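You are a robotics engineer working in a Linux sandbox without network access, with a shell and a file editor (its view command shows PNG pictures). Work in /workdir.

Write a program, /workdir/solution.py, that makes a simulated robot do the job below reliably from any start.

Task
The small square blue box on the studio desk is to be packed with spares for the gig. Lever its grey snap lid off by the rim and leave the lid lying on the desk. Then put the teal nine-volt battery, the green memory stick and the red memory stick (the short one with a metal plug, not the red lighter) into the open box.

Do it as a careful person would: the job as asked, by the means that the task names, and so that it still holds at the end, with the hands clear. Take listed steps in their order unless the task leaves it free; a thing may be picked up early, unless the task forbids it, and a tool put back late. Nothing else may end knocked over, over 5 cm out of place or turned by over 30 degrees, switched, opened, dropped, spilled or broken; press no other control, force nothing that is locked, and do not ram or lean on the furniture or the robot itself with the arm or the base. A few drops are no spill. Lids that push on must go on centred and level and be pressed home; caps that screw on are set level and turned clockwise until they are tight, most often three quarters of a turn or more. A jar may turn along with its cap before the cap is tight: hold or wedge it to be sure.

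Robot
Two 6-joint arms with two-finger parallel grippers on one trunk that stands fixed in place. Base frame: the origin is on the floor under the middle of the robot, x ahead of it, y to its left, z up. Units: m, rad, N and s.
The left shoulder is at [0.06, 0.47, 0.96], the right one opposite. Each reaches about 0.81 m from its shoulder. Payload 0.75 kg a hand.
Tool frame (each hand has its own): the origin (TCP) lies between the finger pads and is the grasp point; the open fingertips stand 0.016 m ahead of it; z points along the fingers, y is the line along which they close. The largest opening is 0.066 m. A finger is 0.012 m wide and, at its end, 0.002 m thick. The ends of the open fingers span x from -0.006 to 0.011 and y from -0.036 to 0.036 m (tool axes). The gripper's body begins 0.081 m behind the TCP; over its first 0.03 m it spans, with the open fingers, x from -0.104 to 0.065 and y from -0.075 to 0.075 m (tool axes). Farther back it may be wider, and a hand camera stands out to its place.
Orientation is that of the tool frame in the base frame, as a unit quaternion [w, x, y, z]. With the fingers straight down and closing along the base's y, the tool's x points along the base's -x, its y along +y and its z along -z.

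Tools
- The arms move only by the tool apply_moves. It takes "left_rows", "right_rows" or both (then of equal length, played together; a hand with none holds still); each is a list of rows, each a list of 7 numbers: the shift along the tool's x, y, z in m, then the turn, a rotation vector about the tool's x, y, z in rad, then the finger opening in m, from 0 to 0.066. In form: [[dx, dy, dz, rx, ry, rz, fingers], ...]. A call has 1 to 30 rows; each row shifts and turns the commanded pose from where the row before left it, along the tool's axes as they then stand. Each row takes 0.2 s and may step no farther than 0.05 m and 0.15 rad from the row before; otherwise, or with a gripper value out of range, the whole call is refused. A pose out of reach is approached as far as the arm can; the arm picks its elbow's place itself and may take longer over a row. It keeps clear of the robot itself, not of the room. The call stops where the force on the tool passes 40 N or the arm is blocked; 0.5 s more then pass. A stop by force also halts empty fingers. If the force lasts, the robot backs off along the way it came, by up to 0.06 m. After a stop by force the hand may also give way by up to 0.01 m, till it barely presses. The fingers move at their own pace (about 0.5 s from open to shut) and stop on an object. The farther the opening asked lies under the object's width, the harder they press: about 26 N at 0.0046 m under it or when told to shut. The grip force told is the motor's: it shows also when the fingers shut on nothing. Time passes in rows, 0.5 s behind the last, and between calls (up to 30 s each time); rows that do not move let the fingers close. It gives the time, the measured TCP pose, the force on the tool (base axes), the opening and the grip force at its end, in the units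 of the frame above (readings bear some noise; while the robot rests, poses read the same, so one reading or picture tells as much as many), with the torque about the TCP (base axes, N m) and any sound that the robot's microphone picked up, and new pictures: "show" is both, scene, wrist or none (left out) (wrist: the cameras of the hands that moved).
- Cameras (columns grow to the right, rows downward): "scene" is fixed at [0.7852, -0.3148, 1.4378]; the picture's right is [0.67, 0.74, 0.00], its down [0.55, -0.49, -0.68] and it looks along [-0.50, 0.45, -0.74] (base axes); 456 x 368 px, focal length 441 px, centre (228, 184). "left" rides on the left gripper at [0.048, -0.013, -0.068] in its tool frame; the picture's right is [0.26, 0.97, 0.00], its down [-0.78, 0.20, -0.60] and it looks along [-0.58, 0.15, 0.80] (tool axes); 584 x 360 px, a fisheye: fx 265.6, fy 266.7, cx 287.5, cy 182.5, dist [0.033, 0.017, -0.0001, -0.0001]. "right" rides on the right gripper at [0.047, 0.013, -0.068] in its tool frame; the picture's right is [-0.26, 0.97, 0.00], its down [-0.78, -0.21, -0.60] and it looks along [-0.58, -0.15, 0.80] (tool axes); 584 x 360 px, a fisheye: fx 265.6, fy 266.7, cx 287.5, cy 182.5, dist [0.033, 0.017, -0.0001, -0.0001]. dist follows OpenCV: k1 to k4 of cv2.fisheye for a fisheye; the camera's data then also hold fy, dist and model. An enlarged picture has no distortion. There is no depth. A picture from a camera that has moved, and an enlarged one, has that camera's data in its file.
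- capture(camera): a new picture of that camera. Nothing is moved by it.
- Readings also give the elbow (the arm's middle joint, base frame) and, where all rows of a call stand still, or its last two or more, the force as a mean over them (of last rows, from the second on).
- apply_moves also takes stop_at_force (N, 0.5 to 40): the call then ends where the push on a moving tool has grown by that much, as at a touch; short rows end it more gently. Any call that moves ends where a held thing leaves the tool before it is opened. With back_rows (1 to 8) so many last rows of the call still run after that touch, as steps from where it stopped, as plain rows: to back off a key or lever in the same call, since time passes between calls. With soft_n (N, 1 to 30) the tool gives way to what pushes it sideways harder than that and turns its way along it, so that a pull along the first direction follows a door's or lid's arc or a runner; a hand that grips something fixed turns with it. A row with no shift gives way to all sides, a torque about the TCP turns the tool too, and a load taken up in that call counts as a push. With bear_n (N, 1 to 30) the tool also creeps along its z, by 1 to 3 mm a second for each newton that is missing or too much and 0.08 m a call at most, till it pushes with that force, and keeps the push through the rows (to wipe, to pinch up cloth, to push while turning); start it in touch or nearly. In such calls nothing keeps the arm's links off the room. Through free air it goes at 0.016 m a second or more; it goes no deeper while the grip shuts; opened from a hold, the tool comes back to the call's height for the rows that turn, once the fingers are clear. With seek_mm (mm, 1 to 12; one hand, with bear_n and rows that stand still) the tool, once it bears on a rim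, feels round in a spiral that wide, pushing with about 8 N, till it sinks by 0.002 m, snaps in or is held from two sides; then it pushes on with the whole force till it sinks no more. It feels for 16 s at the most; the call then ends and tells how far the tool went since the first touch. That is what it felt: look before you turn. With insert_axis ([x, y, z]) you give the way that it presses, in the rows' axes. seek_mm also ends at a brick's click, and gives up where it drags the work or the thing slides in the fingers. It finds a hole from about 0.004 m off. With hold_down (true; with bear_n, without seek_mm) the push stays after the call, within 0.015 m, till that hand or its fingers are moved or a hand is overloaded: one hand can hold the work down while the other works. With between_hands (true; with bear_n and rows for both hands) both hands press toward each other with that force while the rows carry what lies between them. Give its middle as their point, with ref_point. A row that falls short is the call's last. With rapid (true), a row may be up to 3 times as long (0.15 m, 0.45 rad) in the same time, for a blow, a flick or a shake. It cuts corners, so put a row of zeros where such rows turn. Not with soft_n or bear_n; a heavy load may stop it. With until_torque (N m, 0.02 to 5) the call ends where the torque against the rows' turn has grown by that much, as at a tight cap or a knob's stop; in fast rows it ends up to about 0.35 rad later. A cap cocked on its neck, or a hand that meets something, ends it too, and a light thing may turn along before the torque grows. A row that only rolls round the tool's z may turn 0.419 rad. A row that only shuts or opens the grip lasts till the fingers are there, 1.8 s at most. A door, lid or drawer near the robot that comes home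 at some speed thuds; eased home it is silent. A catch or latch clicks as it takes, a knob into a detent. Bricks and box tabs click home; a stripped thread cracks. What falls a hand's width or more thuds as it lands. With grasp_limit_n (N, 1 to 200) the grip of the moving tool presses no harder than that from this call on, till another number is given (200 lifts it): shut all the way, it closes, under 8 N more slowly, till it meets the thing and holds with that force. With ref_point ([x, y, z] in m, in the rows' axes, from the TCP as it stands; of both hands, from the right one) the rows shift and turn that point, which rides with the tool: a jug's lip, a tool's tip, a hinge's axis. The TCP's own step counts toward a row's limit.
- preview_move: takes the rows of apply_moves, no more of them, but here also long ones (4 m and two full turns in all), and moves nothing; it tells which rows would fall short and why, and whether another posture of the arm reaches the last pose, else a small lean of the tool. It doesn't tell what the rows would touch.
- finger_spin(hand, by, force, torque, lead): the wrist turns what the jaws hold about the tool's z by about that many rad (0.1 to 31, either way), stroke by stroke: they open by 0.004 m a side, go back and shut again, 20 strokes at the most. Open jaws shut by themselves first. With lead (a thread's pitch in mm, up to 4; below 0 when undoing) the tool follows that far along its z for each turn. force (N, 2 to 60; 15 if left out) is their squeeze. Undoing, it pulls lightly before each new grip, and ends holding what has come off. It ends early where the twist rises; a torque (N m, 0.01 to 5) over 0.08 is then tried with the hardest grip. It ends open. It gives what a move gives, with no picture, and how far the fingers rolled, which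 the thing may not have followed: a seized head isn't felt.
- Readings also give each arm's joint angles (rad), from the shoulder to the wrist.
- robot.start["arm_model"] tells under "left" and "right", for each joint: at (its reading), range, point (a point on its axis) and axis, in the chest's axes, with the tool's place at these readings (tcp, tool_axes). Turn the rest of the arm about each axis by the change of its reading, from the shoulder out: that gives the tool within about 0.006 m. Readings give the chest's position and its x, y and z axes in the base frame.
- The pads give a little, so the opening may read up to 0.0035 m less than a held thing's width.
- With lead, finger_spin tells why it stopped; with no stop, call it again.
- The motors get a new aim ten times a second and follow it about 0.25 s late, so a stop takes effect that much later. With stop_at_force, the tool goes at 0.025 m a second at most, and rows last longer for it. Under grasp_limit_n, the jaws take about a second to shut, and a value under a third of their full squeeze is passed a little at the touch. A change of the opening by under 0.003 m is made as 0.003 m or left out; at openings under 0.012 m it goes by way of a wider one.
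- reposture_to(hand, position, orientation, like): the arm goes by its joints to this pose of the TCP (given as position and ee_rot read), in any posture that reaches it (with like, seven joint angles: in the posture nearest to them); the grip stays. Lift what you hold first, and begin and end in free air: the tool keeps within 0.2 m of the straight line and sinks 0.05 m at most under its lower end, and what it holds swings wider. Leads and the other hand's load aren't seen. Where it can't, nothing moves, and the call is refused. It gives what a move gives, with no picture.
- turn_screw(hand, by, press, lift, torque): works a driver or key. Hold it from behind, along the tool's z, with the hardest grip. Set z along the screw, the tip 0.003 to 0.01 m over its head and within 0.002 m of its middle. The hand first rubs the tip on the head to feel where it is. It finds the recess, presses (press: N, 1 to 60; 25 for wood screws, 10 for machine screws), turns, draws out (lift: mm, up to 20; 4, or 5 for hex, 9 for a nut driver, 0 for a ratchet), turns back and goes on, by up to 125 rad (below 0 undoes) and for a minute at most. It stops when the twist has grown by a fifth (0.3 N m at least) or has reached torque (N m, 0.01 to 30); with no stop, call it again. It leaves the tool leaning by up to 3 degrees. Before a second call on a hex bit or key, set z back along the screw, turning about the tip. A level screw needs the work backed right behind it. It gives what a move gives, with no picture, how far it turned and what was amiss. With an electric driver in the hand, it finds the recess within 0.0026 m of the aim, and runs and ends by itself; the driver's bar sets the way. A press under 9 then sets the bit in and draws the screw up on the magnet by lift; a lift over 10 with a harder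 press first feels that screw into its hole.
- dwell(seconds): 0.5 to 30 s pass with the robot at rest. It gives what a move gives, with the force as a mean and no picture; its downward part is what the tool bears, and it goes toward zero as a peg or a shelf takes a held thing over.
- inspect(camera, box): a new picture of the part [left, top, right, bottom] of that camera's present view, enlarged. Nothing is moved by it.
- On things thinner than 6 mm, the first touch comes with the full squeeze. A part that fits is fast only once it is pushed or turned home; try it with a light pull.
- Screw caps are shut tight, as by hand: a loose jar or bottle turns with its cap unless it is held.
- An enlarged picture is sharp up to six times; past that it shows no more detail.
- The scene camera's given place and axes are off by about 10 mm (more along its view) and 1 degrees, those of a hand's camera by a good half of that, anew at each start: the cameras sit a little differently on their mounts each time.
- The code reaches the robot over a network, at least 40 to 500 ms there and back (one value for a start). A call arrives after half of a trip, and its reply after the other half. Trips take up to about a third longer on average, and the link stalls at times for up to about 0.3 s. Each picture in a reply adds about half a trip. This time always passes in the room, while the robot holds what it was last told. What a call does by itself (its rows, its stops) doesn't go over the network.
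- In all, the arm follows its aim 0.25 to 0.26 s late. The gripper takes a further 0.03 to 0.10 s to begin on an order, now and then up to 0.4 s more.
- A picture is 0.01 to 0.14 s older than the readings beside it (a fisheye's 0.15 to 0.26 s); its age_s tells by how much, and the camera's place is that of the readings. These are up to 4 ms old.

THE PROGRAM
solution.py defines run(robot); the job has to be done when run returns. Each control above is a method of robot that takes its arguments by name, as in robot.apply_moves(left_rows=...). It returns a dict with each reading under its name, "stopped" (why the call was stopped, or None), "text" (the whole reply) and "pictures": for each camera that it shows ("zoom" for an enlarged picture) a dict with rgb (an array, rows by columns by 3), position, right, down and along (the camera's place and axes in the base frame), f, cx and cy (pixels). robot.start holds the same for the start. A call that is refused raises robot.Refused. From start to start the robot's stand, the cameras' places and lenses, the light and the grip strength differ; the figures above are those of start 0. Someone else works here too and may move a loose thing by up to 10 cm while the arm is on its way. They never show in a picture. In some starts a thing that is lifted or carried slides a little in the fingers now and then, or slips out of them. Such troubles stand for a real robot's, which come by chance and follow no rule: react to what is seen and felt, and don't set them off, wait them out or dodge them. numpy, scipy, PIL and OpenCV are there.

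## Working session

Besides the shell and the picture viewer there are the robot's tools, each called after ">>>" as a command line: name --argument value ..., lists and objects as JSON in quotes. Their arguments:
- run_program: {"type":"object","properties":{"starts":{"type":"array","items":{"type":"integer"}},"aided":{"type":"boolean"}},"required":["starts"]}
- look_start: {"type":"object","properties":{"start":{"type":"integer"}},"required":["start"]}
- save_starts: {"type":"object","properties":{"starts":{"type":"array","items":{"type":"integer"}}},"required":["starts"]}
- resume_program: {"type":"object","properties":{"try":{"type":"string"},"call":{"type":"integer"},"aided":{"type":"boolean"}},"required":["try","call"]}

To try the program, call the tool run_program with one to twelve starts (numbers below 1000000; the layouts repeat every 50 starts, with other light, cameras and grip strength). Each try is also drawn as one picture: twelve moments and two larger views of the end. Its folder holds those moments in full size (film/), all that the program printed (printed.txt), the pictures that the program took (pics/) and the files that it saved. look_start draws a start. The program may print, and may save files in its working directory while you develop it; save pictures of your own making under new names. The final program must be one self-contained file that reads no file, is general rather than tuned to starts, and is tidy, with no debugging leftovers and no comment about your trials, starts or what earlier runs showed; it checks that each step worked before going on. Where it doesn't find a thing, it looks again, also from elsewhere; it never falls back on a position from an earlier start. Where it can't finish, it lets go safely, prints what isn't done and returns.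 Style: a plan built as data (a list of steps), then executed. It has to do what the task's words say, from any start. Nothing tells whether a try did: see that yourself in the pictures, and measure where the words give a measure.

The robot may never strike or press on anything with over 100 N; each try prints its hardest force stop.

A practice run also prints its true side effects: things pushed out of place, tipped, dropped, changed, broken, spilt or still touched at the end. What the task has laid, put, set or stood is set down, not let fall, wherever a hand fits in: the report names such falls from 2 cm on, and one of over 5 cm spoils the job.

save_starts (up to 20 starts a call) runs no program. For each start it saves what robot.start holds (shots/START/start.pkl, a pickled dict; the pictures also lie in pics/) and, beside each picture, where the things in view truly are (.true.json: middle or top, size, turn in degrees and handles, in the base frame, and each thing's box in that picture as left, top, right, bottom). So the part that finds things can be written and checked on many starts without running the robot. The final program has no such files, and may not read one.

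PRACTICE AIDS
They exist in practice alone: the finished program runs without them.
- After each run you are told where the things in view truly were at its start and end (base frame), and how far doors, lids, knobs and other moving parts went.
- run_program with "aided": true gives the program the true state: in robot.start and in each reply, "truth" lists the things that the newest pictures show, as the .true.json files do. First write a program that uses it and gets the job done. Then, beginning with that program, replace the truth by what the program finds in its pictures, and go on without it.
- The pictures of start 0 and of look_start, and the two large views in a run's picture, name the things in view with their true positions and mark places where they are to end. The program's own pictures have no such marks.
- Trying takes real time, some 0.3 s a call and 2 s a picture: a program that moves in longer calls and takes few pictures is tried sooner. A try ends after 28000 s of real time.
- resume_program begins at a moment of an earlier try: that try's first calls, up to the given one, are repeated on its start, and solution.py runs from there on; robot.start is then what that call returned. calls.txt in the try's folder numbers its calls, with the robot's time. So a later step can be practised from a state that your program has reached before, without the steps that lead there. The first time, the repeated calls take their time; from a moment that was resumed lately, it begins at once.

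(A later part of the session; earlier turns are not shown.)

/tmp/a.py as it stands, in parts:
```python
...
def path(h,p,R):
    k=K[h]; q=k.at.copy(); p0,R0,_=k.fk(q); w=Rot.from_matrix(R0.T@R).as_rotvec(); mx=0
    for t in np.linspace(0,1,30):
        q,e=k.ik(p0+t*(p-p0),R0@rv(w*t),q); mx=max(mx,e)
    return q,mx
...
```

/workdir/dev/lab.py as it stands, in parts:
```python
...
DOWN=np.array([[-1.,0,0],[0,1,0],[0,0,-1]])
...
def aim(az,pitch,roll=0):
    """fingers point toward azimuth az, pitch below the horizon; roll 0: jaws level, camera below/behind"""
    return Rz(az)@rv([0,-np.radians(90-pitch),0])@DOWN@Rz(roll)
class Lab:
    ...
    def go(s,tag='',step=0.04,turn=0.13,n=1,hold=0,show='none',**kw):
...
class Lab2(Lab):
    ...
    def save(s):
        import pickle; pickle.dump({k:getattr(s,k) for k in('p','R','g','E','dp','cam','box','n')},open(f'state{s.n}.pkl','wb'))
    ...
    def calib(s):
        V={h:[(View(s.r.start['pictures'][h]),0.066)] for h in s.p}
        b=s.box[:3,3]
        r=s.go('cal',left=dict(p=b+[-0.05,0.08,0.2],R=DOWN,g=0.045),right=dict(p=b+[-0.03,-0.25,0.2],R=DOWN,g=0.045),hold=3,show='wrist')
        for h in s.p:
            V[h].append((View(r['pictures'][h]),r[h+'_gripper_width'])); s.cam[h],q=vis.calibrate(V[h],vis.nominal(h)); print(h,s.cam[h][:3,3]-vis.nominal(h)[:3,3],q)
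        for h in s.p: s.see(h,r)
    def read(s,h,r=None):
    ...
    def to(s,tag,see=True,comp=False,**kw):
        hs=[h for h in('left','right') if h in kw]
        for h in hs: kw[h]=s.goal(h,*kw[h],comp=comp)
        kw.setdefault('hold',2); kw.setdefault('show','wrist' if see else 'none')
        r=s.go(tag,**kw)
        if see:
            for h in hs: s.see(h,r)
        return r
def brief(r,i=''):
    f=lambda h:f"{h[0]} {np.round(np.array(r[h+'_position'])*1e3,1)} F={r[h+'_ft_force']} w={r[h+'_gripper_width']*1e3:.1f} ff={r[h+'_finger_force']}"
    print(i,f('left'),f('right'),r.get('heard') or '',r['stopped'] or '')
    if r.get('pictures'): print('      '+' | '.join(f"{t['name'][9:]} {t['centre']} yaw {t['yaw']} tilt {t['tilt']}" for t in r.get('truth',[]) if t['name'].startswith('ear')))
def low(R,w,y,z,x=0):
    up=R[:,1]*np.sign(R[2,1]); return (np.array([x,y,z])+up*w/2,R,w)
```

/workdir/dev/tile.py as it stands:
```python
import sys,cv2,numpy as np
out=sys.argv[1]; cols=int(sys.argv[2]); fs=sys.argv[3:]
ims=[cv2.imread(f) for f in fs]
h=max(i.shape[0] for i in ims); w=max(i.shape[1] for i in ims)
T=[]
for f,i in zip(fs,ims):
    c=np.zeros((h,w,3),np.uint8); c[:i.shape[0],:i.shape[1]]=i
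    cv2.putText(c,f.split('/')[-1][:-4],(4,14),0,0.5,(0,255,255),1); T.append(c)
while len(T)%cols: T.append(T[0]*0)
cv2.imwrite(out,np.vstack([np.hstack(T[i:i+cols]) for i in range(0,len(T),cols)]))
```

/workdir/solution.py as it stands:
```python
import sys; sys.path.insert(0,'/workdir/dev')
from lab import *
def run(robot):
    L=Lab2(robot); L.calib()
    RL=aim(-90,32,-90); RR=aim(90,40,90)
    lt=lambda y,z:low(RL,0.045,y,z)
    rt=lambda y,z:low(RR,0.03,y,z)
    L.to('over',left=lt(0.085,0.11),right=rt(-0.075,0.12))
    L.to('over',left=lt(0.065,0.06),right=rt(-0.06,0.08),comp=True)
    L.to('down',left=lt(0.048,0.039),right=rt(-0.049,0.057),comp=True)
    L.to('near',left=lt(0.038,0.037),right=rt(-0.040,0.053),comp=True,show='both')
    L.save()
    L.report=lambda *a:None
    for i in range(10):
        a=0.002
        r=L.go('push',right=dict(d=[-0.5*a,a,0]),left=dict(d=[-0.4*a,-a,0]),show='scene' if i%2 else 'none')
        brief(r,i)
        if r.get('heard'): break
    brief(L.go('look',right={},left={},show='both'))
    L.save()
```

>>> run_program --starts '[5]' --aided true

```text
start 5: the program ran to its end; ended at 19 s after 16 calls; force stops 0; side effects: pick tub is still touched; pick tub lid is still touched; picture: runs/017_start5/film.png
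truly, at the start (base frame, m): ear plug box middle [0.44, 0.08, 0.771], turned -90.0 degrees; nine volt battery middle [0.48, -0.14, 0.792], turned -90.0 degrees; memory stick middle [0.426, -0.08, 0.787], turned -90.0 degrees; memory stick middle [0.516, -0.07, 0.787], turned -90.0 degrees; laptop lid middle [0.476, -0.191, 0.78], turned to -0.0 degrees (shut 0.0, open 103.0); ear plug box lid middle [0.44, 0.08, 0.803], turned -90.0 degrees; laptop middle [0.483, -0.191, 0.761], turned -86.0 degrees; white adapter lead middle [0.515, 0.027, 0.759]; usb plug middle [0.516, 0.02, 0.754], turned 80.0 degrees; jack plug middle [0.572, 0.006, 0.754], turned 13.0 degrees; usb plug middle [0.624, -0.019, 0.754], turned 38.0 degrees; video adapter middle [0.57, 0.115, 0.755], turned 76.0 degrees; loose usb cable middle [0.61, 0.131, 0.755]
truly, at the end (base frame, m): ear plug box middle [0.442, 0.082, 0.776], turned -93.0 degrees; nine volt battery middle [0.48, -0.14, 0.792], turned -90.0 degrees; memory stick middle [0.426, -0.08, 0.787], turned -90.0 degrees; memory stick middle [0.516, -0.07, 0.787], turned -90.0 degrees; ear plug box lid middle [0.442, 0.087, 0.808], turned -93.0 degrees; white adapter lead middle [0.515, 0.027, 0.759]; usb plug middle [0.516, 0.02, 0.754], turned 80.0 degrees; video adapter middle [0.57, 0.115, 0.755], turned 76.0 degrees; jack plug middle [0.572, 0.006, 0.754], turned 13.0 degrees; loose usb cable middle [0.61, 0.131, 0.755]; usb plug middle [0.624, -0.019, 0.754], turned 38.0 degrees; usb plug middle [0.627, 0.265, 0.754], turned -62.0 degrees; laptop lid middle [0.476, -0.191, 0.78], turned to -0.0 degrees (shut 0.0, open 103.0); loose audio cable middle [0.702, 0.108, 0.763]; laptop middle [0.483, -0.191, 0.761], turned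 -86.0 degrees; loose usb cable middle [0.703, 0.081, 0.758]
truly, parts that move: laptop lid turns from 0 (shut) to 103 (open) degrees: -0 at the start, -0 to -0 on the way, -0 at the end; kick fader slides from 0 (shut) to 80 (open) mm: -0 at the start, -0 to -0 on the way, -0 at the end
1.2 12. ] E=[ 3.5  1.9 -2.8]
    see right q=0.62/81 inbox=[  5.  -50.   78.8] dp=[-4.2  3.9 -4.5] E=[-1.8 -0.9  5.4]
[5] near t=10.2  
    l p=[0.4469 0.1265 0.8034] lag=[-2.6  0.2  3.4] rot=[-0.2  0.1 -0.1] F=[-12.8, 7.0, 6.8] w=0.045 ff=0.2
    r p=[0.4475 0.0336 0.8309] lag=[ 0.7 -0.9  5.9] rot=[0.2 0.3 0.2] F=[-7.5, -8.1, 5.6] w=0.0301 ff=0.1
    box [0.44, 0.08, 0.771] yaw -90.0 tilt 0 | box lid [0.44, 0.08, 0.803] yaw -90.0 tilt 0
    see left q=0.14/21 inbox=[-5.  28.7 56.3] dp=[-11.9 -17.8   2.9] E=[ 4.9  6.  -0.7]
    see right q=0.50/70 inbox=[  4.1 -42.   76.1] dp=[-3.4  4.4 -4.8] E=[-1.8 -0.2  6. ]
0 l [446.7 124.9 803.6] F=[-10.8, 7.1, 7.4] w=45.0 ff=0.0 r [446.1  35.1 829.9] F=[-12.2, -12.3, 5.3] w=30.1 ff=0.0  
1 l [446.2 123.4 803.5] F=[-10.2, 7.2, 7.0] w=45.0 ff=0.1 r [444.6  36.9 829.4] F=[-14.2, -14.1, 5.5] w=30.1 ff=0.0  
      box [0.44, 0.08, 0.771] yaw -90.0 tilt 0 | box lid [0.44, 0.08, 0.803] yaw -90.0 tilt 0
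2 l [444.9 120.9 803.7] F=[-9.0, 5.5, 7.3] w=45.0 ff=0.1 r [443.9  38.4 828.7] F=[-13.9, -15.0, 5.6] w=30.1 ff=0.0  
3 l [444.5 119.1 803.5] F=[-10.6, 6.1, 7.0] w=45.0 ff=0.0 r [443.   40.2 829.3] F=[-13.7, -13.9, 6.1] w=30.1 ff=0.0  
      box [0.44, 0.083, 0.771] yaw -91.0 tilt 0 | box lid [0.44, 0.083, 0.803] yaw -91.0 tilt 0
4 l [444.6 118.  803.2] F=[-8.2, 6.9, 6.5] w=45.0 ff=0.3 r [442.7  41.5 828.9] F=[-13.7, -14.9, 4.9] w=30.1 ff=0.4  
5 l [443.8 116.2 803.2] F=[-9.4, 8.5, 6.3] w=45.0 ff=0.4 r [441.6  43.1 828.9] F=[-13.4, -15.5, 5.0] w=30.1 ff=0.2  
      box [0.438, 0.081, 0.777] yaw -94.0 tilt 10 | box lid [0.438, 0.086, 0.808] yaw -94.0 tilt 10
6 l [444.6 116.3 802.9] F=[-9.3, 9.2, 6.6] w=45.3 ff=1.2 r [443.4  43.9 829.3] F=[-14.1, -17.5, 6.5] w=30.1 ff=0.7  
7 l [445.8 116.2 803.1] F=[-8.0, 10.5, 6.5] w=45.6 ff=1.2 r [444.   44.4 829.6] F=[-14.3, -20.5, 7.2] w=30.4 ff=1.3  
      box [0.44, 0.081, 0.777] yaw -94.0 tilt 10 | box lid [0.44, 0.087, 0.809] yaw -94.0 tilt 10
8 l [446.7 116.1 802.8] F=[-6.7, 11.8, 6.0] w=45.6 ff=2.0 r [445.3  44.7 829.3] F=[-11.8, -19.6, 8.0] w=30.4 ff=1.9  
9 l [447.2 116.3 802.3] F=[-7.2, 13.9, 7.2] w=45.9 ff=2.3 r [446.1  44.5 828.9] F=[-15.8, -24.7, 9.7] w=30.7 ff=2.4  
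      box [0.442, 0.082, 0.777] yaw -93.0 tilt 10 | box lid [0.442, 0.087, 0.808] yaw -93.0 tilt 10
 l [447.5 116.3 802.2] F=[-7.5, 15.3, 7.8] w=45.9 ff=2.8 r [446.3  44.6 828.8] F=[-12.7, -25.0, 9.3] w=31.0 ff=2.5  
      box [0.442, 0.082, 0.776] yaw -93.0 tilt 10 | box lid [0.442, 0.087, 0.808] yaw -93.0 tilt 10
```

```bash
cd /workdir; cat $(ls -d runs/*|tail -1)/printed.txt | tail -42 | cut -c1-190
```

```text
    see right q=0.57/54 inbox=[  -2.5 -275.7  217.4] dp=[ 28.3 -27.2   9.3] E=[1.5 2.1 7.9]
[2] over t=5.7  
    l p=[0.4492 0.1726 0.8828] lag=[ 1.6 -1.9  6.4] rot=[-0.2 -0.6 -0.1] F=[2.5, -2.4, 5.7] w=0.045 ff=0.1
    r p=[ 0.4423 -0.0001  0.8952] lag=[-0.4 -2.5  3.4] rot=[-0.1  0.3 -0. ] F=[-13.9, -13.0, 3.5] w=0.0301 ff=0.1
    box [0.44, 0.08, 0.771] yaw -90.0 tilt 0 | box lid [0.44, 0.08, 0.803] yaw -90.0 tilt 0
    see left q=0.51/60 inbox=[ 12.8  85.7 137.1] dp=[ 3.6 -6.9  4.3] E=[ 3.7 -1.6  1.9]
    see right q=0.67/106 inbox=[ -4.2 -77.  141.6] dp=[-6.5  3.1 -3.6] E=[-2.  -2.8  3.2]
[3] over t=7.4  
    l p=[0.4436 0.1564 0.824 ] lag=[-2.4  0.   4.1] rot=[-0.3  0.2  0.1] F=[-10.9, 5.6, 6.1] w=0.045 ff=0.0
    r p=[0.4491 0.0144 0.8558] lag=[-0.5 -2.3  3.9] rot=[-0.   0.2 -0.1] F=[-12.2, -12.9, 5.3] w=0.0301 ff=0.0
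    box [0.44, 0.08, 0.771] yaw -90.0 tilt 0 | box lid [0.44, 0.08, 0.803] yaw -90.0 tilt 0
    see left q=0.60/67 inbox=[ 7.4 87.5 89. ] dp=[ 3.8 11.1 15. ] E=[ 2.9  1.  -1.4]
    see right q=0.70/96 inbox=[  3.2 -62.  101.7] dp=[-5.9  3.6 -4.1] E=[-1.8 -1.8  4. ]
[4] down t=8.8  
    l p=[0.4482 0.1387 0.8046] lag=[-1.9  1.2  3.3] rot=[-0.2  0.3  0. ] F=[-12.5, 6.8, 7.3] w=0.045 ff=0.0
    r p=[0.4492 0.0261 0.8333] lag=[ 0.1 -1.   4.3] rot=[ 0.   0.2 -0.2] F=[-8.7, -10.0, 5.4] w=0.0301 ff=0.1
    box [0.44, 0.08, 0.771] yaw -90.0 tilt 0 | box lid [0.44, 0.08, 0.803] yaw -90.0 tilt 0
    see left q=0.55/51 inbox=[12.6 69.9 66.6] dp=[ 4.4 11.2 12. ] E=[ 3.5  1.9 -2.8]
    see right q=0.62/81 inbox=[  5.  -50.   78.8] dp=[-4.2  3.9 -4.5] E=[-1.8 -0.9  5.4]
[5] near t=10.2  
    l p=[0.4469 0.1265 0.8034] lag=[-2.6  0.2  3.4] rot=[-0.2  0.1 -0.1] F=[-12.8, 7.0, 6.8] w=0.045 ff=0.2
    r p=[0.4475 0.0336 0.8309] lag=[ 0.7 -0.9  5.9] rot=[0.2 0.3 0.2] F=[-7.5, -8.1, 5.6] w=0.0301 ff=0.1
    box [0.44, 0.08, 0.771] yaw -90.0 tilt 0 | box lid [0.44, 0.08, 0.803] yaw -90.0 tilt 0
    see left q=0.14/21 inbox=[-5.  28.7 56.3] dp=[-11.9 -17.8   2.9] E=[ 4.9  6.  -0.7]
    see right q=0.50/70 inbox=[  4.1 -42.   76.1] dp=[-3.4  4.4 -4.8] E=[-1.8 -0.2  6. ]
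0 l [446.7 124.9 803.6] F=[-10.8, 7.1, 7.4] w=45.0 ff=0.0 r [446.1  35.1 829.9] F=[-12.2, -12.3, 5.3] w=30.1 ff=0.0  
1 l [446.2 123.4 803.5] F=[-10.2, 7.2, 7.0] w=45.0 ff=0.1 r [444.6  36.9 829.4] F=[-14.2, -14.1, 5.5] w=30.1 ff=0.0  
      box [0.44, 0.08, 0.771] yaw -90.0 tilt 0 | box lid [0.44, 0.08, 0.803] yaw -90.0 tilt 0
2 l [444.9 120.9 803.7] F=[-9.0, 5.5, 7.3] w=45.0 ff=0.1 r [443.9  38.4 828.7] F=[-13.9, -15.0, 5.6] w=30.1 ff=0.0  
3 l [444.5 119.1 803.5] F=[-10.6, 6.1, 7.0] w=45.0 ff=0.0 r [443.   40.2 829.3] F=[-13.7, -13.9, 6.1] w=30.1 ff=0.0  
      box [0.44, 0.083, 0.771] yaw -91.0 tilt 0 | box lid [0.44, 0.083, 0.803] yaw -91.0 tilt 0
4 l [444.6 118.  803.2] F=[-8.2, 6.9, 6.5] w=45.0 ff=0.3 r [442.7  41.5 828.9] F=[-13.7, -14.9, 4.9] w=30.1 ff=0.4  
5 l [443.8 116.2 803.2] F=[-9.4, 8.5, 6.3] w=45.0 ff=0.4 r [441.6  43.1 828.9] F=[-13.4, -15.5, 5.0] w=30.1 ff=0.2  
      box [0.438, 0.081, 0.777] yaw -94.0 tilt 10 | box lid [0.438, 0.086, 0.808] yaw -94.0 tilt 10
6 l [444.6 116.3 802.9] F=[-9.3, 9.2, 6.6] w=45.3 ff=1.2 r [443.4  43.9 829.3] F=[-14.1, -17.5, 6.5] w=30.1 ff=0.7  
7 l [445.8 116.2 803.1] F=[-8.0, 10.5, 6.5] w=45.6 ff=1.2 r [444.   44.4 829.6] F=[-14.3, -20.5, 7.2] w=30.4 ff=1.3  
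      box [0.44, 0.081, 0.777] yaw -94.0 tilt 10 | box lid [0.44, 0.087, 0.809] yaw -94.0 tilt 10
8 l [446.7 116.1 802.8] F=[-6.7, 11.8, 6.0] w=45.6 ff=2.0 r [445.3  44.7 829.3] F=[-11.8, -19.6, 8.0] w=30.4 ff=1.9  
9 l [447.2 116.3 802.3] F=[-7.2, 13.9, 7.2] w=45.9 ff=2.3 r [446.1  44.5 828.9] F=[-15.8, -24.7, 9.7] w=30.7 ff=2.4  
      box [0.442, 0.082, 0.777] yaw -93.0 tilt 10 | box lid [0.442, 0.087, 0.808] yaw -93.0 tilt 10
 l [447.5 116.3 802.2] F=[-7.5, 15.3, 7.8] w=45.9 ff=2.8 r [446.3  44.6 828.8] F=[-12.7, -25.0, 9.3] w=31.0 ff=2.5  
      box [0.442, 0.082, 0.776] yaw -93.0 tilt 10 | box lid [0.442, 0.087, 0.808] yaw -93.0 tilt 10
```

```bash
cd /workdir; cat runs/012_start2/printed.txt; ls runs/012_start2/film; cat runs/011_start2/solution.py
```

```text
0 l s=376.3 z=0.809 Fu=3.2 Fz=4.0 ff=0.7 r s=303.8 z=0.7937 Fu=-15.7 Fz=8.3 ff=1.0 None
1 l s=377.3 z=0.8087 Fu=3.7 Fz=6.3 ff=0.8 r s=305.0 z=0.7937 Fu=-17.5 Fz=8.5 ff=0.4 None
2 l s=377.5 z=0.8085 Fu=2.3 Fz=5.1 ff=0.6 r s=305.2 z=0.7937 Fu=-16.5 Fz=8.6 ff=1.2 None
3 l s=378.0 z=0.8084 Fu=2.9 Fz=5.0 ff=1.4 r s=306.2 z=0.7936 Fu=-18.5 Fz=9.5 ff=1.3 None
4 l s=378.2 z=0.8082 Fu=4.2 Fz=4.6 ff=0.9 r s=306.4 z=0.7936 Fu=-17.9 Fz=9.8 ff=1.6 None
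5 l s=378.3 z=0.8081 Fu=4.0 Fz=4.6 ff=1.3 r s=306.6 z=0.7936 Fu=-17.5 Fz=8.3 ff=1.2 None
6 l s=379.4 z=0.808 Fu=4.3 Fz=3.9 ff=1.5 r s=307.5 z=0.7935 Fu=-19.7 Fz=9.8 ff=0.8 None
7 l s=381.3 z=0.8076 Fu=5.4 Fz=3.7 ff=0.5 r s=308.5 z=0.7931 Fu=-17.1 Fz=10.0 ff=0.9 None
8 l s=381.2 z=0.8074 Fu=4.7 Fz=3.7 ff=0.8 r s=308.7 z=0.793 Fu=-19.0 Fz=9.3 ff=1.6 None
9 l s=381.8 z=0.8073 Fu=5.9 Fz=4.0 ff=0.8 r s=309.5 z=0.7927 Fu=-19.6 Fz=10.3 ff=1.5 None
10 l s=382.3 z=0.8072 Fu=6.0 Fz=3.9 ff=1.8 r s=310.1 z=0.7927 Fu=-21.1 Fz=11.0 ff=1.9 None
11 l s=382.8 z=0.8071 Fu=7.0 Fz=4.9 ff=1.7 r s=310.6 z=0.7924 Fu=-21.0 Fz=11.1 ff=2.0 None
12 l s=383.2 z=0.8068 Fu=7.0 Fz=4.8 ff=2.3 r s=311.1 z=0.7924 Fu=-21.8 Fz=11.7 ff=2.1 None
13 l s=383.7 z=0.8067 Fu=5.7 Fz=4.0 ff=1.9 r s=311.6 z=0.7925 Fu=-23.6 Fz=10.6 ff=1.9 None
14 l s=384.2 z=0.8067 Fu=7.1 Fz=4.8 ff=1.8 r s=312.1 z=0.7924 Fu=-21.9 Fz=11.1 ff=2.0 None
15 l s=384.7 z=0.8067 Fu=6.7 Fz=4.7 ff=1.7 r s=312.8 z=0.7925 Fu=-23.8 Fz=11.6 ff=2.1 None
dict_keys(['stopped', 'text', 'time', 'left_position', 'left_ee_rot', 'left_ft_force', 'left_moment', 'left_gripper_width', 'left_finger_force', 'left_joint angles', 'left_elbow', 'right_position', 'right_ee_rot', 'right_ft_force', 'right_moment', 'right_gripper_width', 'right_finger_force', 'right_joint angles', 'right_elbow', "left joints allow a turn about the tool's z of", "right joints allow a turn about the tool's z of", 'chest position', 'chest axes', 'truth', 'pictures'])
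00_0s.png
01_0s.png
02_8s.png
03_8s.png
04_14s.png
05_14s.png
06_19s.png
07_19s.png
08_25s.png
09_25s.png
10_29s.png
11_29s.png
import sys; sys.path.insert(0,'/workdir/dev')
from lab import *
def run(robot):
    L=Lab2(robot); L.calib()
    u=np.array([1,1,0])/2**.5; Z=np.array([0,0,1.])
    RA=aim(45,42); RB=aim(-135,52)
    a=lambda gap,z:(-u*(0.0495-0.031+0.0033+gap)+Z*z,RA,0.062)
    b=lambda gap,z:(u*(0.051-0.020+0.004+gap)+Z*z,RB,0.040)
    L.to('over',left=b(0.04,0.12),right=a(0.06,0.11))
    L.to('over',left=b(0.025,0.07),right=a(0.03,0.05),step=0.015)
    L.to('down',left=b(0.008,0.048),right=a(0.010,0.033),step=0.01,comp=True)
    L.to('down',left=b(0.001,0.047),right=a(0.001,0.033),step=0.01,comp=True,show='both')
    L.save()
    def look(tag,**kw):
        r=L.go(tag,hold=2,show='both',**kw)
        for h in('left','right'):
            if h in r['pictures']: L.see(h,r,shift=10)
    look('push',left=dict(d=-u*0.005),right=dict(d=u*0.005),step=0.003)
    look('push',left=dict(d=-u*0.004),right=dict(d=u*0.004-Z*0.01),step=0.003)
    L.save()
    for i in range(4):
        look('lift',left=dict(d=Z*0.012),right=dict(d=-Z*0.005),step=0.004)
```

View /workdir/runs/012_start2/film.png

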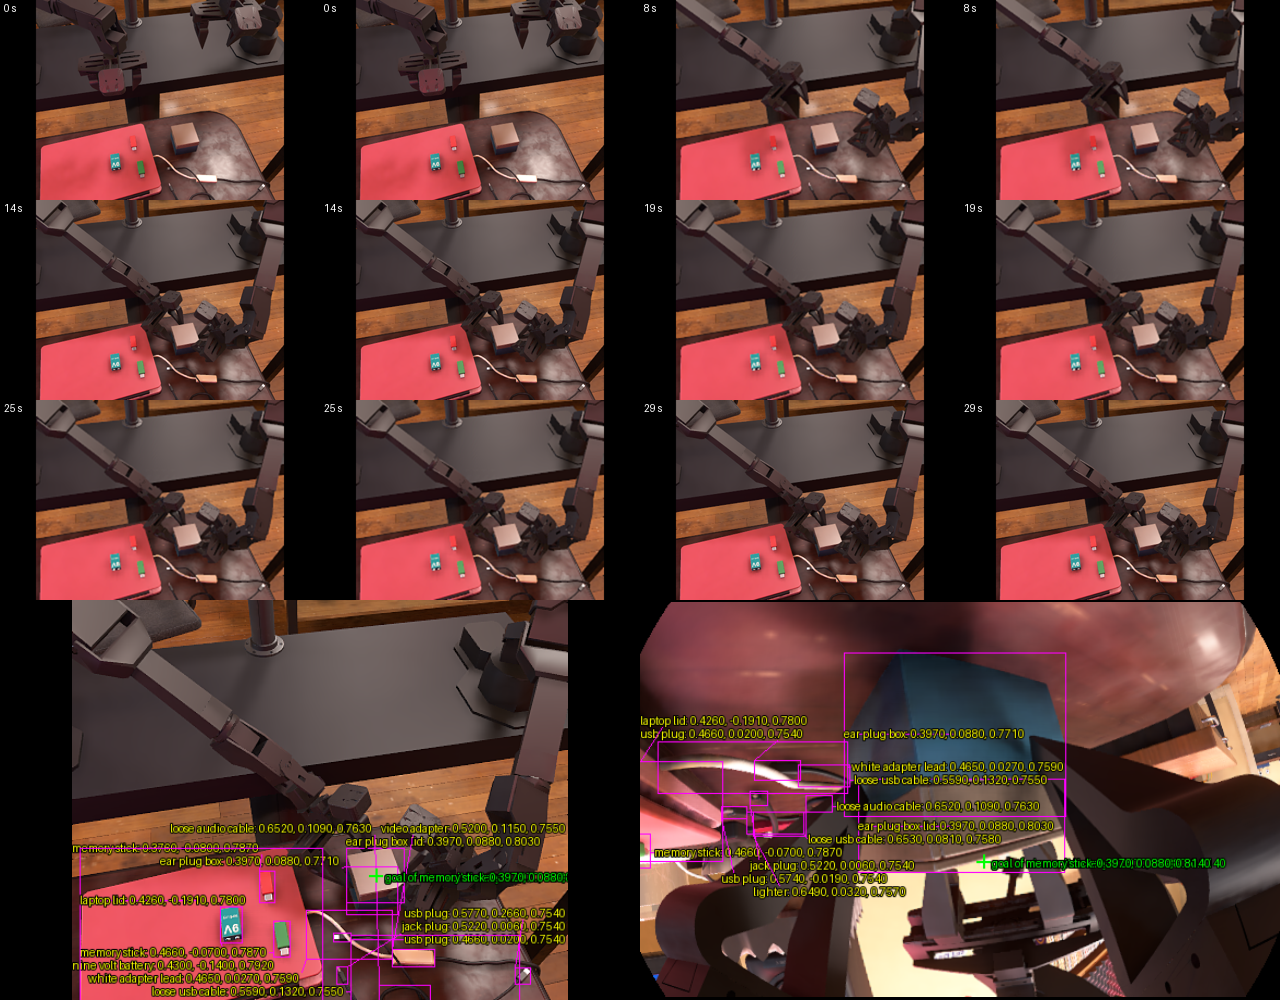

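```bash
cd /workdir; cat > solution.py <<'EOF'
import sys; sys.path.insert(0,'/workdir/dev')
from lab import *
def run(robot):
    L=Lab2(robot); b=L.box[:3,3]
    L.report=lambda *a:None
    def one(h,r,i=''): print(i,np.round(np.array(r[h+'_position'])*1e3,1),r[h+'_ft_force'],r[h+'_gripper_width'],r[h+'_finger_force'],r.get('heard') or '',r['stopped'] or '')
    for name,p in(('lid',b+[0,0,0.064]),('desk',b+[-0.02,0.11,0])):
        L.go('',left=dict(p=p+[0,0,0.10],R=DOWN,g=0.04))
        one('left',L.go('',left=dict(p=p+[0,0,0.025]),step=0.015),name)
        for i in range(4): one('left',L.go('',left=dict(d=[0,0,-0.009]),step=0.005),'down')
        for g in(0.036,0.03,0.02,0.03,0.04): one('left',L.go('',left=dict(g=g),hold=2),f'g={g}')
        L.go('',left=dict(d=[0,0,0.15]))
EOF
```

```text
(no output)
```

>>> run_program --starts '[2]' --aided true

```text
start 2: the program ran to its end; ended at 32 s after 24 calls; force stops 1, the hardest at 54 N; side effects: none; picture: runs/018_start2/film.png
truly, at the start (base frame, m): ear plug box middle [0.39, 0.08, 0.771], turned -90.0 degrees; nine volt battery middle [0.43, -0.14, 0.792], turned -90.0 degrees; memory stick middle [0.376, -0.08, 0.787], turned -90.0 degrees; memory stick middle [0.466, -0.07, 0.787], turned -90.0 degrees; laptop lid middle [0.426, -0.191, 0.78], turned to -0.0 degrees (shut 0.0, open 103.0); ear plug box lid middle [0.39, 0.08, 0.803], turned -90.0 degrees; laptop middle [0.433, -0.191, 0.761], turned -86.0 degrees; white adapter lead middle [0.465, 0.027, 0.759]; usb plug middle [0.466, 0.02, 0.754], turned 80.0 degrees; jack plug middle [0.522, 0.006, 0.754], turned 13.0 degrees; usb plug middle [0.574, -0.019, 0.754], turned 38.0 degrees; video adapter middle [0.52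, 0.115, 0.755], turned 76.0 degrees; loose usb cable middle [0.559, 0.132, 0.755]; usb hub lead middle [0.628, -0.226, 0.754]; usb hub middle [0.666, -0.07, 0.76], turned -78.0 degrees; lighter middle [0.649, 0.032, 0.757], turned -164.0 degrees
truly, at the end (base frame, m): ear plug box middle [0.389, 0.079, 0.771], turned -90.0 degrees; nine volt battery middle [0.43, -0.14, 0.792], turned -90.0 degrees; memory stick middle [0.376, -0.08, 0.787], turned -90.0 degrees; memory stick middle [0.466, -0.07, 0.787], turned -90.0 degrees; ear plug box lid middle [0.389, 0.079, 0.803], turned -90.0 degrees; video adapter middle [0.52, 0.115, 0.755], turned 76.0 degrees; white adapter lead middle [0.465, 0.027, 0.759]; usb plug middle [0.466, 0.02, 0.754], turned 80.0 degrees; loose usb cable middle [0.559, 0.132, 0.755]; laptop lid middle [0.426, -0.191, 0.78], turned to -0.0 degrees (shut 0.0, open 103.0); usb plug middle [0.577, 0.266, 0.754], turned -62.0 degrees; laptop middle [0.433, -0.191, 0.761], turned -86.0 degrees; jack plug middle [0.522, 0.006, 0.754], turned 13.0 degrees; loose audio cable middle [0.652, 0.109, 0.763]; usb plug middle [0.574, -0.019, 0.754], turned 38.0 degrees; loose usb cable middle [0.653, 0.081, 0.758]
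truly, parts that move: laptop lid turns from 0 (shut) to 103 (open) degrees: -0 at the start, -0 to -0 on the way, -0 at the end
lid [391.2  78.3 845.5] [3.5, -4.7, 3.7] 0.04 0.0  
down [391.8  77.6 836.7] [3.8, -4.2, 5.8] 0.04 0.1  
down [392.3  77.3 831.1] [6.1, -5.6, 11.2] 0.0403 0.6  
down [393.8  75.3 830.9] [6.3, -8.0, 19.9] 0.0403 1.8  
down [395.8  73.3 831.2] [6.1, -7.0, 26.6] 0.0407 2.2  
g=0.036 [397.  73. 831.] [-4.4, 4.0, 21.7] 0.0355 0.2  
g=0.03 [397.7  73.  830.9] [-1.2, 3.3, 23.7] 0.03 0.3  
g=0.02 [398.1  73.5 830.6] [0.8, 1.8, 21.8] 0.02 0.6  
g=0.03 [397.6  71.6 831.1] [-1.0, 1.7, 20.2] 0.0296 0.0  
g=0.04 [396.9  70.1 831.3] [-7.1, 6.3, 18.7] 0.0392 0.1  
desk [373.2 186.4 781.9] [4.5, -3.5, 4.4] 0.0396 0.1  
down [373.1 186.5 771.7] [2.0, -3.8, 4.7] 0.0396 0.1  
down [373.3 186.2 767. ] [-0.2, 0.8, 14.4] 0.04 1.6  
down [373.5 185.8 767. ] [-5.5, 3.5, 32.4] 0.0407 3.9  
down [373.3 186.1 767. ] [-0.7, 2.2, 3.3] 0.04 1.3  stopped in row 2 (left hand): the force on the tool passed its limit at 54 N (the readings are from after the stop); the commanded pose is now the measured one
g=0.036 [373.7 185.9 767.1] [1.8, -1.9, 0.7] 0.0359 0.0  
g=0.03 [373.8 185.8 767.1] [-4.0, 4.2, -0.2] 0.03 0.1  
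g=0.02 [373.8 185.7 767.2] [-1.3, 0.9, 0.1] 0.02 0.0  
g=0.03 [373.8 185.7 767.2] [-0.1, 1.6, -0.5] 0.03 0.0  
g=0.04 [373.8 185.7 767.2] [0.2, 0.9, 0.2] 0.04 0.0
```

```bash
cd /workdir; sed -i 's/^        for h in s.p: s.see(h,r)$/        pass/' dev/lab.py; cat > solution.py <<'EOF'
import sys; sys.path.insert(0,'/workdir/dev')
from lab import *
def run(robot):
    L=Lab2(robot); L.calib()
    RL=aim(-90,32,-90); RR=aim(90,40,90)
    lt=lambda y,z:low(RL,0.045,y,z)
    rt=lambda y,z:low(RR,0.018,y,z)
    L.to('over',left=lt(0.085,0.11),right=rt(-0.075,0.12))
    L.to('over',left=lt(0.065,0.06),right=rt(-0.06,0.08),comp=True)
    L.to('down',left=lt(0.048,0.039),right=rt(-0.044,0.060),comp=True)
    L.to('near',left=lt(0.038,0.037),right=rt(-0.039,0.048),comp=True,show='both')
    L.save()
    L.report=lambda *a:None
    for i in range(12):
        a=0.002
        r=L.go('push',right=dict(d=[-0.5*a,a,0]),left=dict(d=[-0.4*a,-a,0]),show='scene' if i%2 else 'none')
        brief(r,i)
        if r.get('heard'): break
    brief(L.go('look',right={},left={},show='both'))
    L.save()
EOF
```

```text
(no output)
```

>>> run_program --starts '[5]' --aided true

```text
start 5: the program ran to its end; ended at 15 s after 10 calls; force stops 0; side effects: pick tub is still touched; pick tub lid is still touched; picture: runs/019_start5/film.png
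truly, at the start (base frame, m): ear plug box middle [0.44, 0.08, 0.771], turned -90.0 degrees; nine volt battery middle [0.48, -0.14, 0.792], turned -90.0 degrees; memory stick middle [0.426, -0.08, 0.787], turned -90.0 degrees; memory stick middle [0.516, -0.07, 0.787], turned -90.0 degrees; laptop lid middle [0.476, -0.191, 0.78], turned to -0.0 degrees (shut 0.0, open 103.0); ear plug box lid middle [0.44, 0.08, 0.803], turned -90.0 degrees; laptop middle [0.483, -0.191, 0.761], turned -86.0 degrees; white adapter lead middle [0.515, 0.027, 0.759]; usb plug middle [0.516, 0.02, 0.754], turned 80.0 degrees; jack plug middle [0.572, 0.006, 0.754], turned 13.0 degrees; usb plug middle [0.624, -0.019, 0.754], turned 38.0 degrees; video adapter middle [0.57, 0.115, 0.755], turned 76.0 degrees; loose usb cable middle [0.61, 0.131, 0.755]
truly, at the end (base frame, m): ear plug box middle [0.445, 0.075, 0.771], turned -90.0 degrees; nine volt battery middle [0.48, -0.14, 0.792], turned -90.0 degrees; memory stick middle [0.426, -0.08, 0.787], turned -90.0 degrees; memory stick middle [0.516, -0.07, 0.787], turned -90.0 degrees; ear plug box lid middle [0.446, 0.086, 0.803], turned -91.0 degrees; white adapter lead middle [0.515, 0.027, 0.759]; usb plug middle [0.516, 0.02, 0.754], turned 80.0 degrees; video adapter middle [0.57, 0.115, 0.755], turned 76.0 degrees; jack plug middle [0.572, 0.006, 0.754], turned 13.0 degrees; loose usb cable middle [0.61, 0.131, 0.755]; usb plug middle [0.624, -0.019, 0.754], turned 38.0 degrees; laptop lid middle [0.476, -0.191, 0.78], turned to -0.0 degrees (shut 0.0, open 103.0); laptop middle [0.483, -0.191, 0.761], turned -86.0 degrees; usb plug middle [0.627, 0.265, 0.754], turned -62.0 degrees; loose audio cable middle [0.702,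 0.108, 0.763]; lighter middle [0.699, 0.032, 0.757], turned -164.0 degrees
truly, parts that move: laptop lid turns from 0 (shut) to 103 (open) degrees: -0 at the start, -0 to -0 on the way, -0 at the end; kick fader slides from 0 (shut) to 80 (open) mm: -0 at the start, -0 to -0 on the way, -0 at the end
dp=[5.  4.3 4.2] E=[-1.8 -0.8  1. ]
    see right q=0.74/110 inbox=[ -4.1 -80.6 136.7] dp=[-6.   2.8 -3.5] E=[-2.1 -2.5  3.4]
[3] over t=7.1  
    l p=[0.4328 0.1444 0.8297] lag=[-3.3  0.4  2.7] rot=[-0.1  0.3  0.1] F=[-12.3, 6.8, 5.7] w=0.045 ff=0.0
    r p=[0.4493 0.0103 0.8513] lag=[-0.2 -2.3  3.6] rot=[-0.2  0.2 -0.2] F=[-12.1, -12.8, 5.5] w=0.018 ff=0.0
    box [0.44, 0.08, 0.771] yaw -90.0 tilt 0 | box lid [0.44, 0.08, 0.803] yaw -90.0 tilt 0
    see left q=0.90/137 inbox=[-0.5 68.3 83.4] dp=[6.7 3.9 3.7] E=[-1.6 -0.4  0.5]
    see right q=0.62/80 inbox=[  3.7 -66.1  97. ] dp=[-5.6  3.6 -4.3] E=[-1.7 -1.6  4.2]
[4] down t=8.6  
    l p=[0.4375 0.1264 0.8137] lag=[-1.8  1.1  3.6] rot=[-0.1  0.4  0.1] F=[-12.0, 7.3, 6.6] w=0.045 ff=0.0
    r p=[0.4483 0.027  0.8322] lag=[-0.2 -1.2  4.3] rot=[-0.3  0.1  0.1] F=[-12.9, -13.7, 5.6] w=0.018 ff=0.1
    box [0.44, 0.08, 0.771] yaw -90.0 tilt 0 | box lid [0.44, 0.08, 0.803] yaw -90.0 tilt 0
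    see left q=0.96/104 inbox=[ 3.  50.6 66.8] dp=[5.5 4.2 3.1] E=[-1.5 -1.   1.4]
    see right q=0.55/73 inbox=[  3.6 -49.1  77.9] dp=[-4.7  3.9 -4.3] E=[-1.6 -1.3  5.1]
[5] near t=10.0  
    l p=[0.4382 0.1152 0.8107] lag=[-0.8  0.9  2.8] rot=[-0.4  0.   0.3] F=[-13.7, 6.6, 5.8] w=0.045 ff=0.2
    r p=[0.4495 0.0308 0.8222] lag=[ 1.1 -1.3  7. ] rot=[ 0.   0.1 -0. ] F=[-12.3, -12.6, 7.4] w=0.018 ff=0.7
    box [0.44, 0.08, 0.771] yaw -90.0 tilt 0 | box lid [0.44, 0.08, 0.803] yaw -90.0 tilt 0
    see left q=0.95/95 inbox=[ 3.9 39.2 64. ] dp=[5.7 4.  3.3] E=[-1.6 -1.   1.2]
    see right q=0.58/70 inbox=[  4.7 -45.4  67.6] dp=[-4.8  3.8 -4.6] E=[-1.7 -0.7  5.7]
0 l [437.6 114.1 810.9] F=[-10.0, 6.2, 6.0] w=45.0 ff=0.4 r [449.   33.2 822.1] F=[-13.7, -13.4, 7.9] w=18.0 ff=0.4  
1 l [437.4 113.6 810.9] F=[-11.7, 10.4, 6.9] w=45.3 ff=0.3 r [448.9  33.9 821.9] F=[-13.1, -15.3, 6.5] w=18.3 ff=1.2  
      box [0.44, 0.08, 0.771] yaw -90.0 tilt 0 | box lid [0.44, 0.08, 0.803] yaw -90.0 tilt 0
2 l [437.9 113.5 810.5] F=[-9.8, 10.5, 6.3] w=45.3 ff=0.5 r [449.2  34.  821.8] F=[-13.5, -17.1, 7.2] w=18.3 ff=1.3  
3 l [434.8 108.1 809.5] F=[-9.1, 6.1, 5.8] w=45.0 ff=0.1 r [446.8  40.2 822.9] F=[-4.2, -6.1, 4.4] w=18.6 ff=0.1 pop 
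      box [0.445, 0.075, 0.771] yaw -90.0 tilt 0 | box lid [0.446, 0.087, 0.803] yaw -92.0 tilt 0
 l [434.7 107.8 809.6] F=[-7.0, 5.5, 4.4] w=45.0 ff=0.5 r [446.4  40.2 821.5] F=[-6.4, -6.6, 5.6] w=18.6 ff=0.1  
      box [0.445, 0.075, 0.771] yaw -90.0 tilt 0 | box lid [0.446, 0.086, 0.803] yaw -91.0 tilt 0
```

```bash
cd /workdir; grep see $(ls -d runs/*|tail -1)/printed.txt | cut -c1-190
```

```text
    see left q=0.94/124 inbox=[  9.3  89.3 148.1] dp=[5.  4.3 4.2] E=[-1.8 -0.8  1. ]
    see right q=0.74/110 inbox=[ -4.1 -80.6 136.7] dp=[-6.   2.8 -3.5] E=[-2.1 -2.5  3.4]
    see left q=0.90/137 inbox=[-0.5 68.3 83.4] dp=[6.7 3.9 3.7] E=[-1.6 -0.4  0.5]
    see right q=0.62/80 inbox=[  3.7 -66.1  97. ] dp=[-5.6  3.6 -4.3] E=[-1.7 -1.6  4.2]
    see left q=0.96/104 inbox=[ 3.  50.6 66.8] dp=[5.5 4.2 3.1] E=[-1.5 -1.   1.4]
    see right q=0.55/73 inbox=[  3.6 -49.1  77.9] dp=[-4.7  3.9 -4.3] E=[-1.6 -1.3  5.1]
    see left q=0.95/95 inbox=[ 3.9 39.2 64. ] dp=[5.7 4.  3.3] E=[-1.6 -1.   1.2]
    see right q=0.58/70 inbox=[  4.7 -45.4  67.6] dp=[-4.8  3.8 -4.6] E=[-1.7 -0.7  5.7]
```

```bash
cd /workdir; ls runs/019_start5/*.pkl; cat > solution.py <<'EOF'
import sys; sys.path.insert(0,'/workdir/dev')
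from lab import *
def run(robot):
    L=Lab2(robot,'/workdir/runs/019_start5/state10.pkl')
    L.report=lambda *a:None
    brief(L.go('',right=dict(d=[0,-0.03,0.05]),left={},show='both'),'back')
    for g in(0.036,0.030,0.024,0.018):
        brief(L.go('',left=dict(g=g),hold=2,show='both'),g)
    for i in range(4):
        brief(L.go('',left=dict(d=[0,0,0.02]),step=0.01,show='both'),'up')
    L.save()
EOF
```

```text
runs/019_start5/log.pkl
runs/019_start5/state10.pkl
runs/019_start5/state5.pkl
```

>>> resume_program --try "019_start5" --call 10 --aided true

```text
start 5: the program ran to its end; ended at 28 s after 9 calls; force stops 0; side effects: pick tub lid is still touched; picture: runs/020_start5/film.png
truly, at the start (base frame, m): ear plug box middle [0.44, 0.08, 0.771], turned -90.0 degrees; nine volt battery middle [0.48, -0.14, 0.792], turned -90.0 degrees; memory stick middle [0.426, -0.08, 0.787], turned -90.0 degrees; memory stick middle [0.516, -0.07, 0.787], turned -90.0 degrees; laptop lid middle [0.476, -0.191, 0.78], turned to -0.0 degrees (shut 0.0, open 103.0); ear plug box lid middle [0.44, 0.08, 0.803], turned -90.0 degrees; laptop middle [0.483, -0.191, 0.761], turned -86.0 degrees; white adapter lead middle [0.515, 0.027, 0.759]; usb plug middle [0.516, 0.02, 0.754], turned 80.0 degrees; jack plug middle [0.572, 0.006, 0.754], turned 13.0 degrees; usb plug middle [0.624, -0.019, 0.754], turned 38.0 degrees; video adapter middle [0.57, 0.115, 0.755], turned 76.0 degrees; loose usb cable middle [0.61, 0.131, 0.755]
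truly, at the end (base frame, m): ear plug box middle [0.441, 0.079, 0.771], turned -87.0 degrees; nine volt battery middle [0.48, -0.14, 0.792], turned -90.0 degrees; memory stick middle [0.426, -0.08, 0.787], turned -90.0 degrees; memory stick middle [0.516, -0.07, 0.787], turned -90.0 degrees; ear plug box lid middle [0.44, 0.08, 0.858], turned -88.0 degrees; white adapter lead middle [0.515, 0.027, 0.759]; usb plug middle [0.516, 0.02, 0.754], turned 80.0 degrees; jack plug middle [0.572, 0.006, 0.754], turned 13.0 degrees; video adapter middle [0.57, 0.115, 0.755], turned 76.0 degrees; loose usb cable middle [0.61, 0.131, 0.755]; usb plug middle [0.624, -0.019, 0.754], turned 38.0 degrees; laptop lid middle [0.476, -0.191, 0.78], turned to -0.0 degrees (shut 0.0, open 103.0); laptop middle [0.483, -0.191, 0.761], turned -86.0 degrees; lighter middle [0.699, 0.032, 0.757], turned -164.0 degrees; loose audio cable middle [0.702, 0.108, 0.763]; loose usb cable middle [0.703, 0.081, 0.758]
truly, parts that move: laptop lid turns from 0 (shut) to 103 (open) degrees: -0 at the start, -0 to -0 on the way, -0 at the end; kick fader slides from 0 (shut) to 80 (open) mm: -0 at the start, -0 to -0 on the way, -0 at the end
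back l [434.7 107.3 809.8] F=[-5.6, 3.8, 4.0] w=45.0 ff=0.1 r [442.8  10.9 847.5] F=[13.3, 12.6, -9.4] w=17.7 ff=0.1  
      box [0.442, 0.069, 0.771] yaw -89.0 tilt 0 | box lid [0.443, 0.081, 0.803] yaw -90.0 tilt 0
0.036 l [434.5 107.  809.9] F=[-8.5, 5.1, 5.0] w=36.0 ff=0.0 r [442.7  10.6 847.7] F=[13.6, 11.8, -8.3] w=17.7 ff=0.0  
      box [0.442, 0.069, 0.771] yaw -89.0 tilt 0 | box lid [0.443, 0.079, 0.804] yaw -90.0 tilt 2
0.03 l [434.7 106.8 810. ] F=[-8.9, 4.9, 4.1] w=30.1 ff=1.2 r [442.6  10.4 847.9] F=[12.3, 11.1, -8.3] w=17.7 ff=0.1  
      box [0.442, 0.069, 0.771] yaw -89.0 tilt 0 | box lid [0.443, 0.077, 0.806] yaw -90.0 tilt 4
0.024 l [435.1 106.  810.8] F=[-2.5, 3.9, 3.5] w=28.2 ff=28.4 r [442.3  10.4 848. ] F=[11.1, 10.6, -8.3] w=17.7 ff=0.1  
      box [0.443, 0.069, 0.772] yaw -89.0 tilt 1 | box lid [0.443, 0.076, 0.806] yaw -89.0 tilt 5
0.018 l [435.2 105.8 811. ] F=[-1.9, 3.3, 2.9] w=28.2 ff=28.2 r [442.3  10.2 848.3] F=[10.5, 9.5, -7.6] w=17.7 ff=0.0  
      box [0.443, 0.069, 0.772] yaw -89.0 tilt 2 | box lid [0.444, 0.075, 0.806] yaw -89.0 tilt 5
up l [434.1 106.  820.2] F=[8.0, -5.1, -5.3] w=25.1 ff=26.3 r [442.4   9.9 848.7] F=[9.2, 10.3, -6.6] w=17.7 ff=0.1  
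      box [0.442, 0.07, 0.771] yaw -88.0 tilt 0 | box lid [0.443, 0.074, 0.811] yaw -88.0 tilt 14
up l [433.  106.5 834.6] F=[12.0, -7.1, -8.8] w=20.8 ff=17.4 r [442.4   9.8 849.1] F=[9.3, 8.5, -8.1] w=17.7 ff=0.1  
      box [0.441, 0.079, 0.771] yaw -87.0 tilt 0 | box lid [0.441, 0.079, 0.82] yaw -88.0 tilt 29
up l [433.5 106.8 854.2] F=[10.8, -7.0, -8.9] w=20.8 ff=18.1 r [442.3   9.9 849.1] F=[8.4, 8.2, -6.1] w=17.7 ff=0.0  
      box [0.441, 0.079, 0.771] yaw -87.0 tilt 0 | box lid [0.442, 0.079, 0.839] yaw -88.0 tilt 29
up l [432.6 107.1 872.6] F=[4.1, -3.1, -8.9] w=20.8 ff=17.6 r [442.4   9.9 849.4] F=[8.8, 7.3, -6.4] w=17.7 ff=0.0  
      box [0.441, 0.079, 0.771] yaw -87.0 tilt 0 | box lid [0.44, 0.08, 0.858] yaw -88.0 tilt 30
```

```bash
cd /workdir; d=$(ls -d runs/*|tail -1); cat $d/printed.txt | cut -c1-190; python3 dev/tile.py viz/t.png 3 $(ls $d/pics/*left.png | tail -9)
```

```text
back l [434.7 107.3 809.8] F=[-5.6, 3.8, 4.0] w=45.0 ff=0.1 r [442.8  10.9 847.5] F=[13.3, 12.6, -9.4] w=17.7 ff=0.1  
      box [0.442, 0.069, 0.771] yaw -89.0 tilt 0 | box lid [0.443, 0.081, 0.803] yaw -90.0 tilt 0
0.036 l [434.5 107.  809.9] F=[-8.5, 5.1, 5.0] w=36.0 ff=0.0 r [442.7  10.6 847.7] F=[13.6, 11.8, -8.3] w=17.7 ff=0.0  
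      box [0.442, 0.069, 0.771] yaw -89.0 tilt 0 | box lid [0.443, 0.079, 0.804] yaw -90.0 tilt 2
0.03 l [434.7 106.8 810. ] F=[-8.9, 4.9, 4.1] w=30.1 ff=1.2 r [442.6  10.4 847.9] F=[12.3, 11.1, -8.3] w=17.7 ff=0.1  
      box [0.442, 0.069, 0.771] yaw -89.0 tilt 0 | box lid [0.443, 0.077, 0.806] yaw -90.0 tilt 4
0.024 l [435.1 106.  810.8] F=[-2.5, 3.9, 3.5] w=28.2 ff=28.4 r [442.3  10.4 848. ] F=[11.1, 10.6, -8.3] w=17.7 ff=0.1  
      box [0.443, 0.069, 0.772] yaw -89.0 tilt 1 | box lid [0.443, 0.076, 0.806] yaw -89.0 tilt 5
0.018 l [435.2 105.8 811. ] F=[-1.9, 3.3, 2.9] w=28.2 ff=28.2 r [442.3  10.2 848.3] F=[10.5, 9.5, -7.6] w=17.7 ff=0.0  
      box [0.443, 0.069, 0.772] yaw -89.0 tilt 2 | box lid [0.444, 0.075, 0.806] yaw -89.0 tilt 5
up l [434.1 106.  820.2] F=[8.0, -5.1, -5.3] w=25.1 ff=26.3 r [442.4   9.9 848.7] F=[9.2, 10.3, -6.6] w=17.7 ff=0.1  
      box [0.442, 0.07, 0.771] yaw -88.0 tilt 0 | box lid [0.443, 0.074, 0.811] yaw -88.0 tilt 14
up l [433.  106.5 834.6] F=[12.0, -7.1, -8.8] w=20.8 ff=17.4 r [442.4   9.8 849.1] F=[9.3, 8.5, -8.1] w=17.7 ff=0.1  
      box [0.441, 0.079, 0.771] yaw -87.0 tilt 0 | box lid [0.441, 0.079, 0.82] yaw -88.0 tilt 29
up l [433.5 106.8 854.2] F=[10.8, -7.0, -8.9] w=20.8 ff=18.1 r [442.3   9.9 849.1] F=[8.4, 8.2, -6.1] w=17.7 ff=0.0  
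      box [0.441, 0.079, 0.771] yaw -87.0 tilt 0 | box lid [0.442, 0.079, 0.839] yaw -88.0 tilt 29
up l [432.6 107.1 872.6] F=[4.1, -3.1, -8.9] w=20.8 ff=17.6 r [442.4   9.9 849.4] F=[8.8, 7.3, -6.4] w=17.7 ff=0.0  
      box [0.441, 0.079, 0.771] yaw -87.0 tilt 0 | box lid [0.44, 0.08, 0.858] yaw -88.0 tilt 30
```

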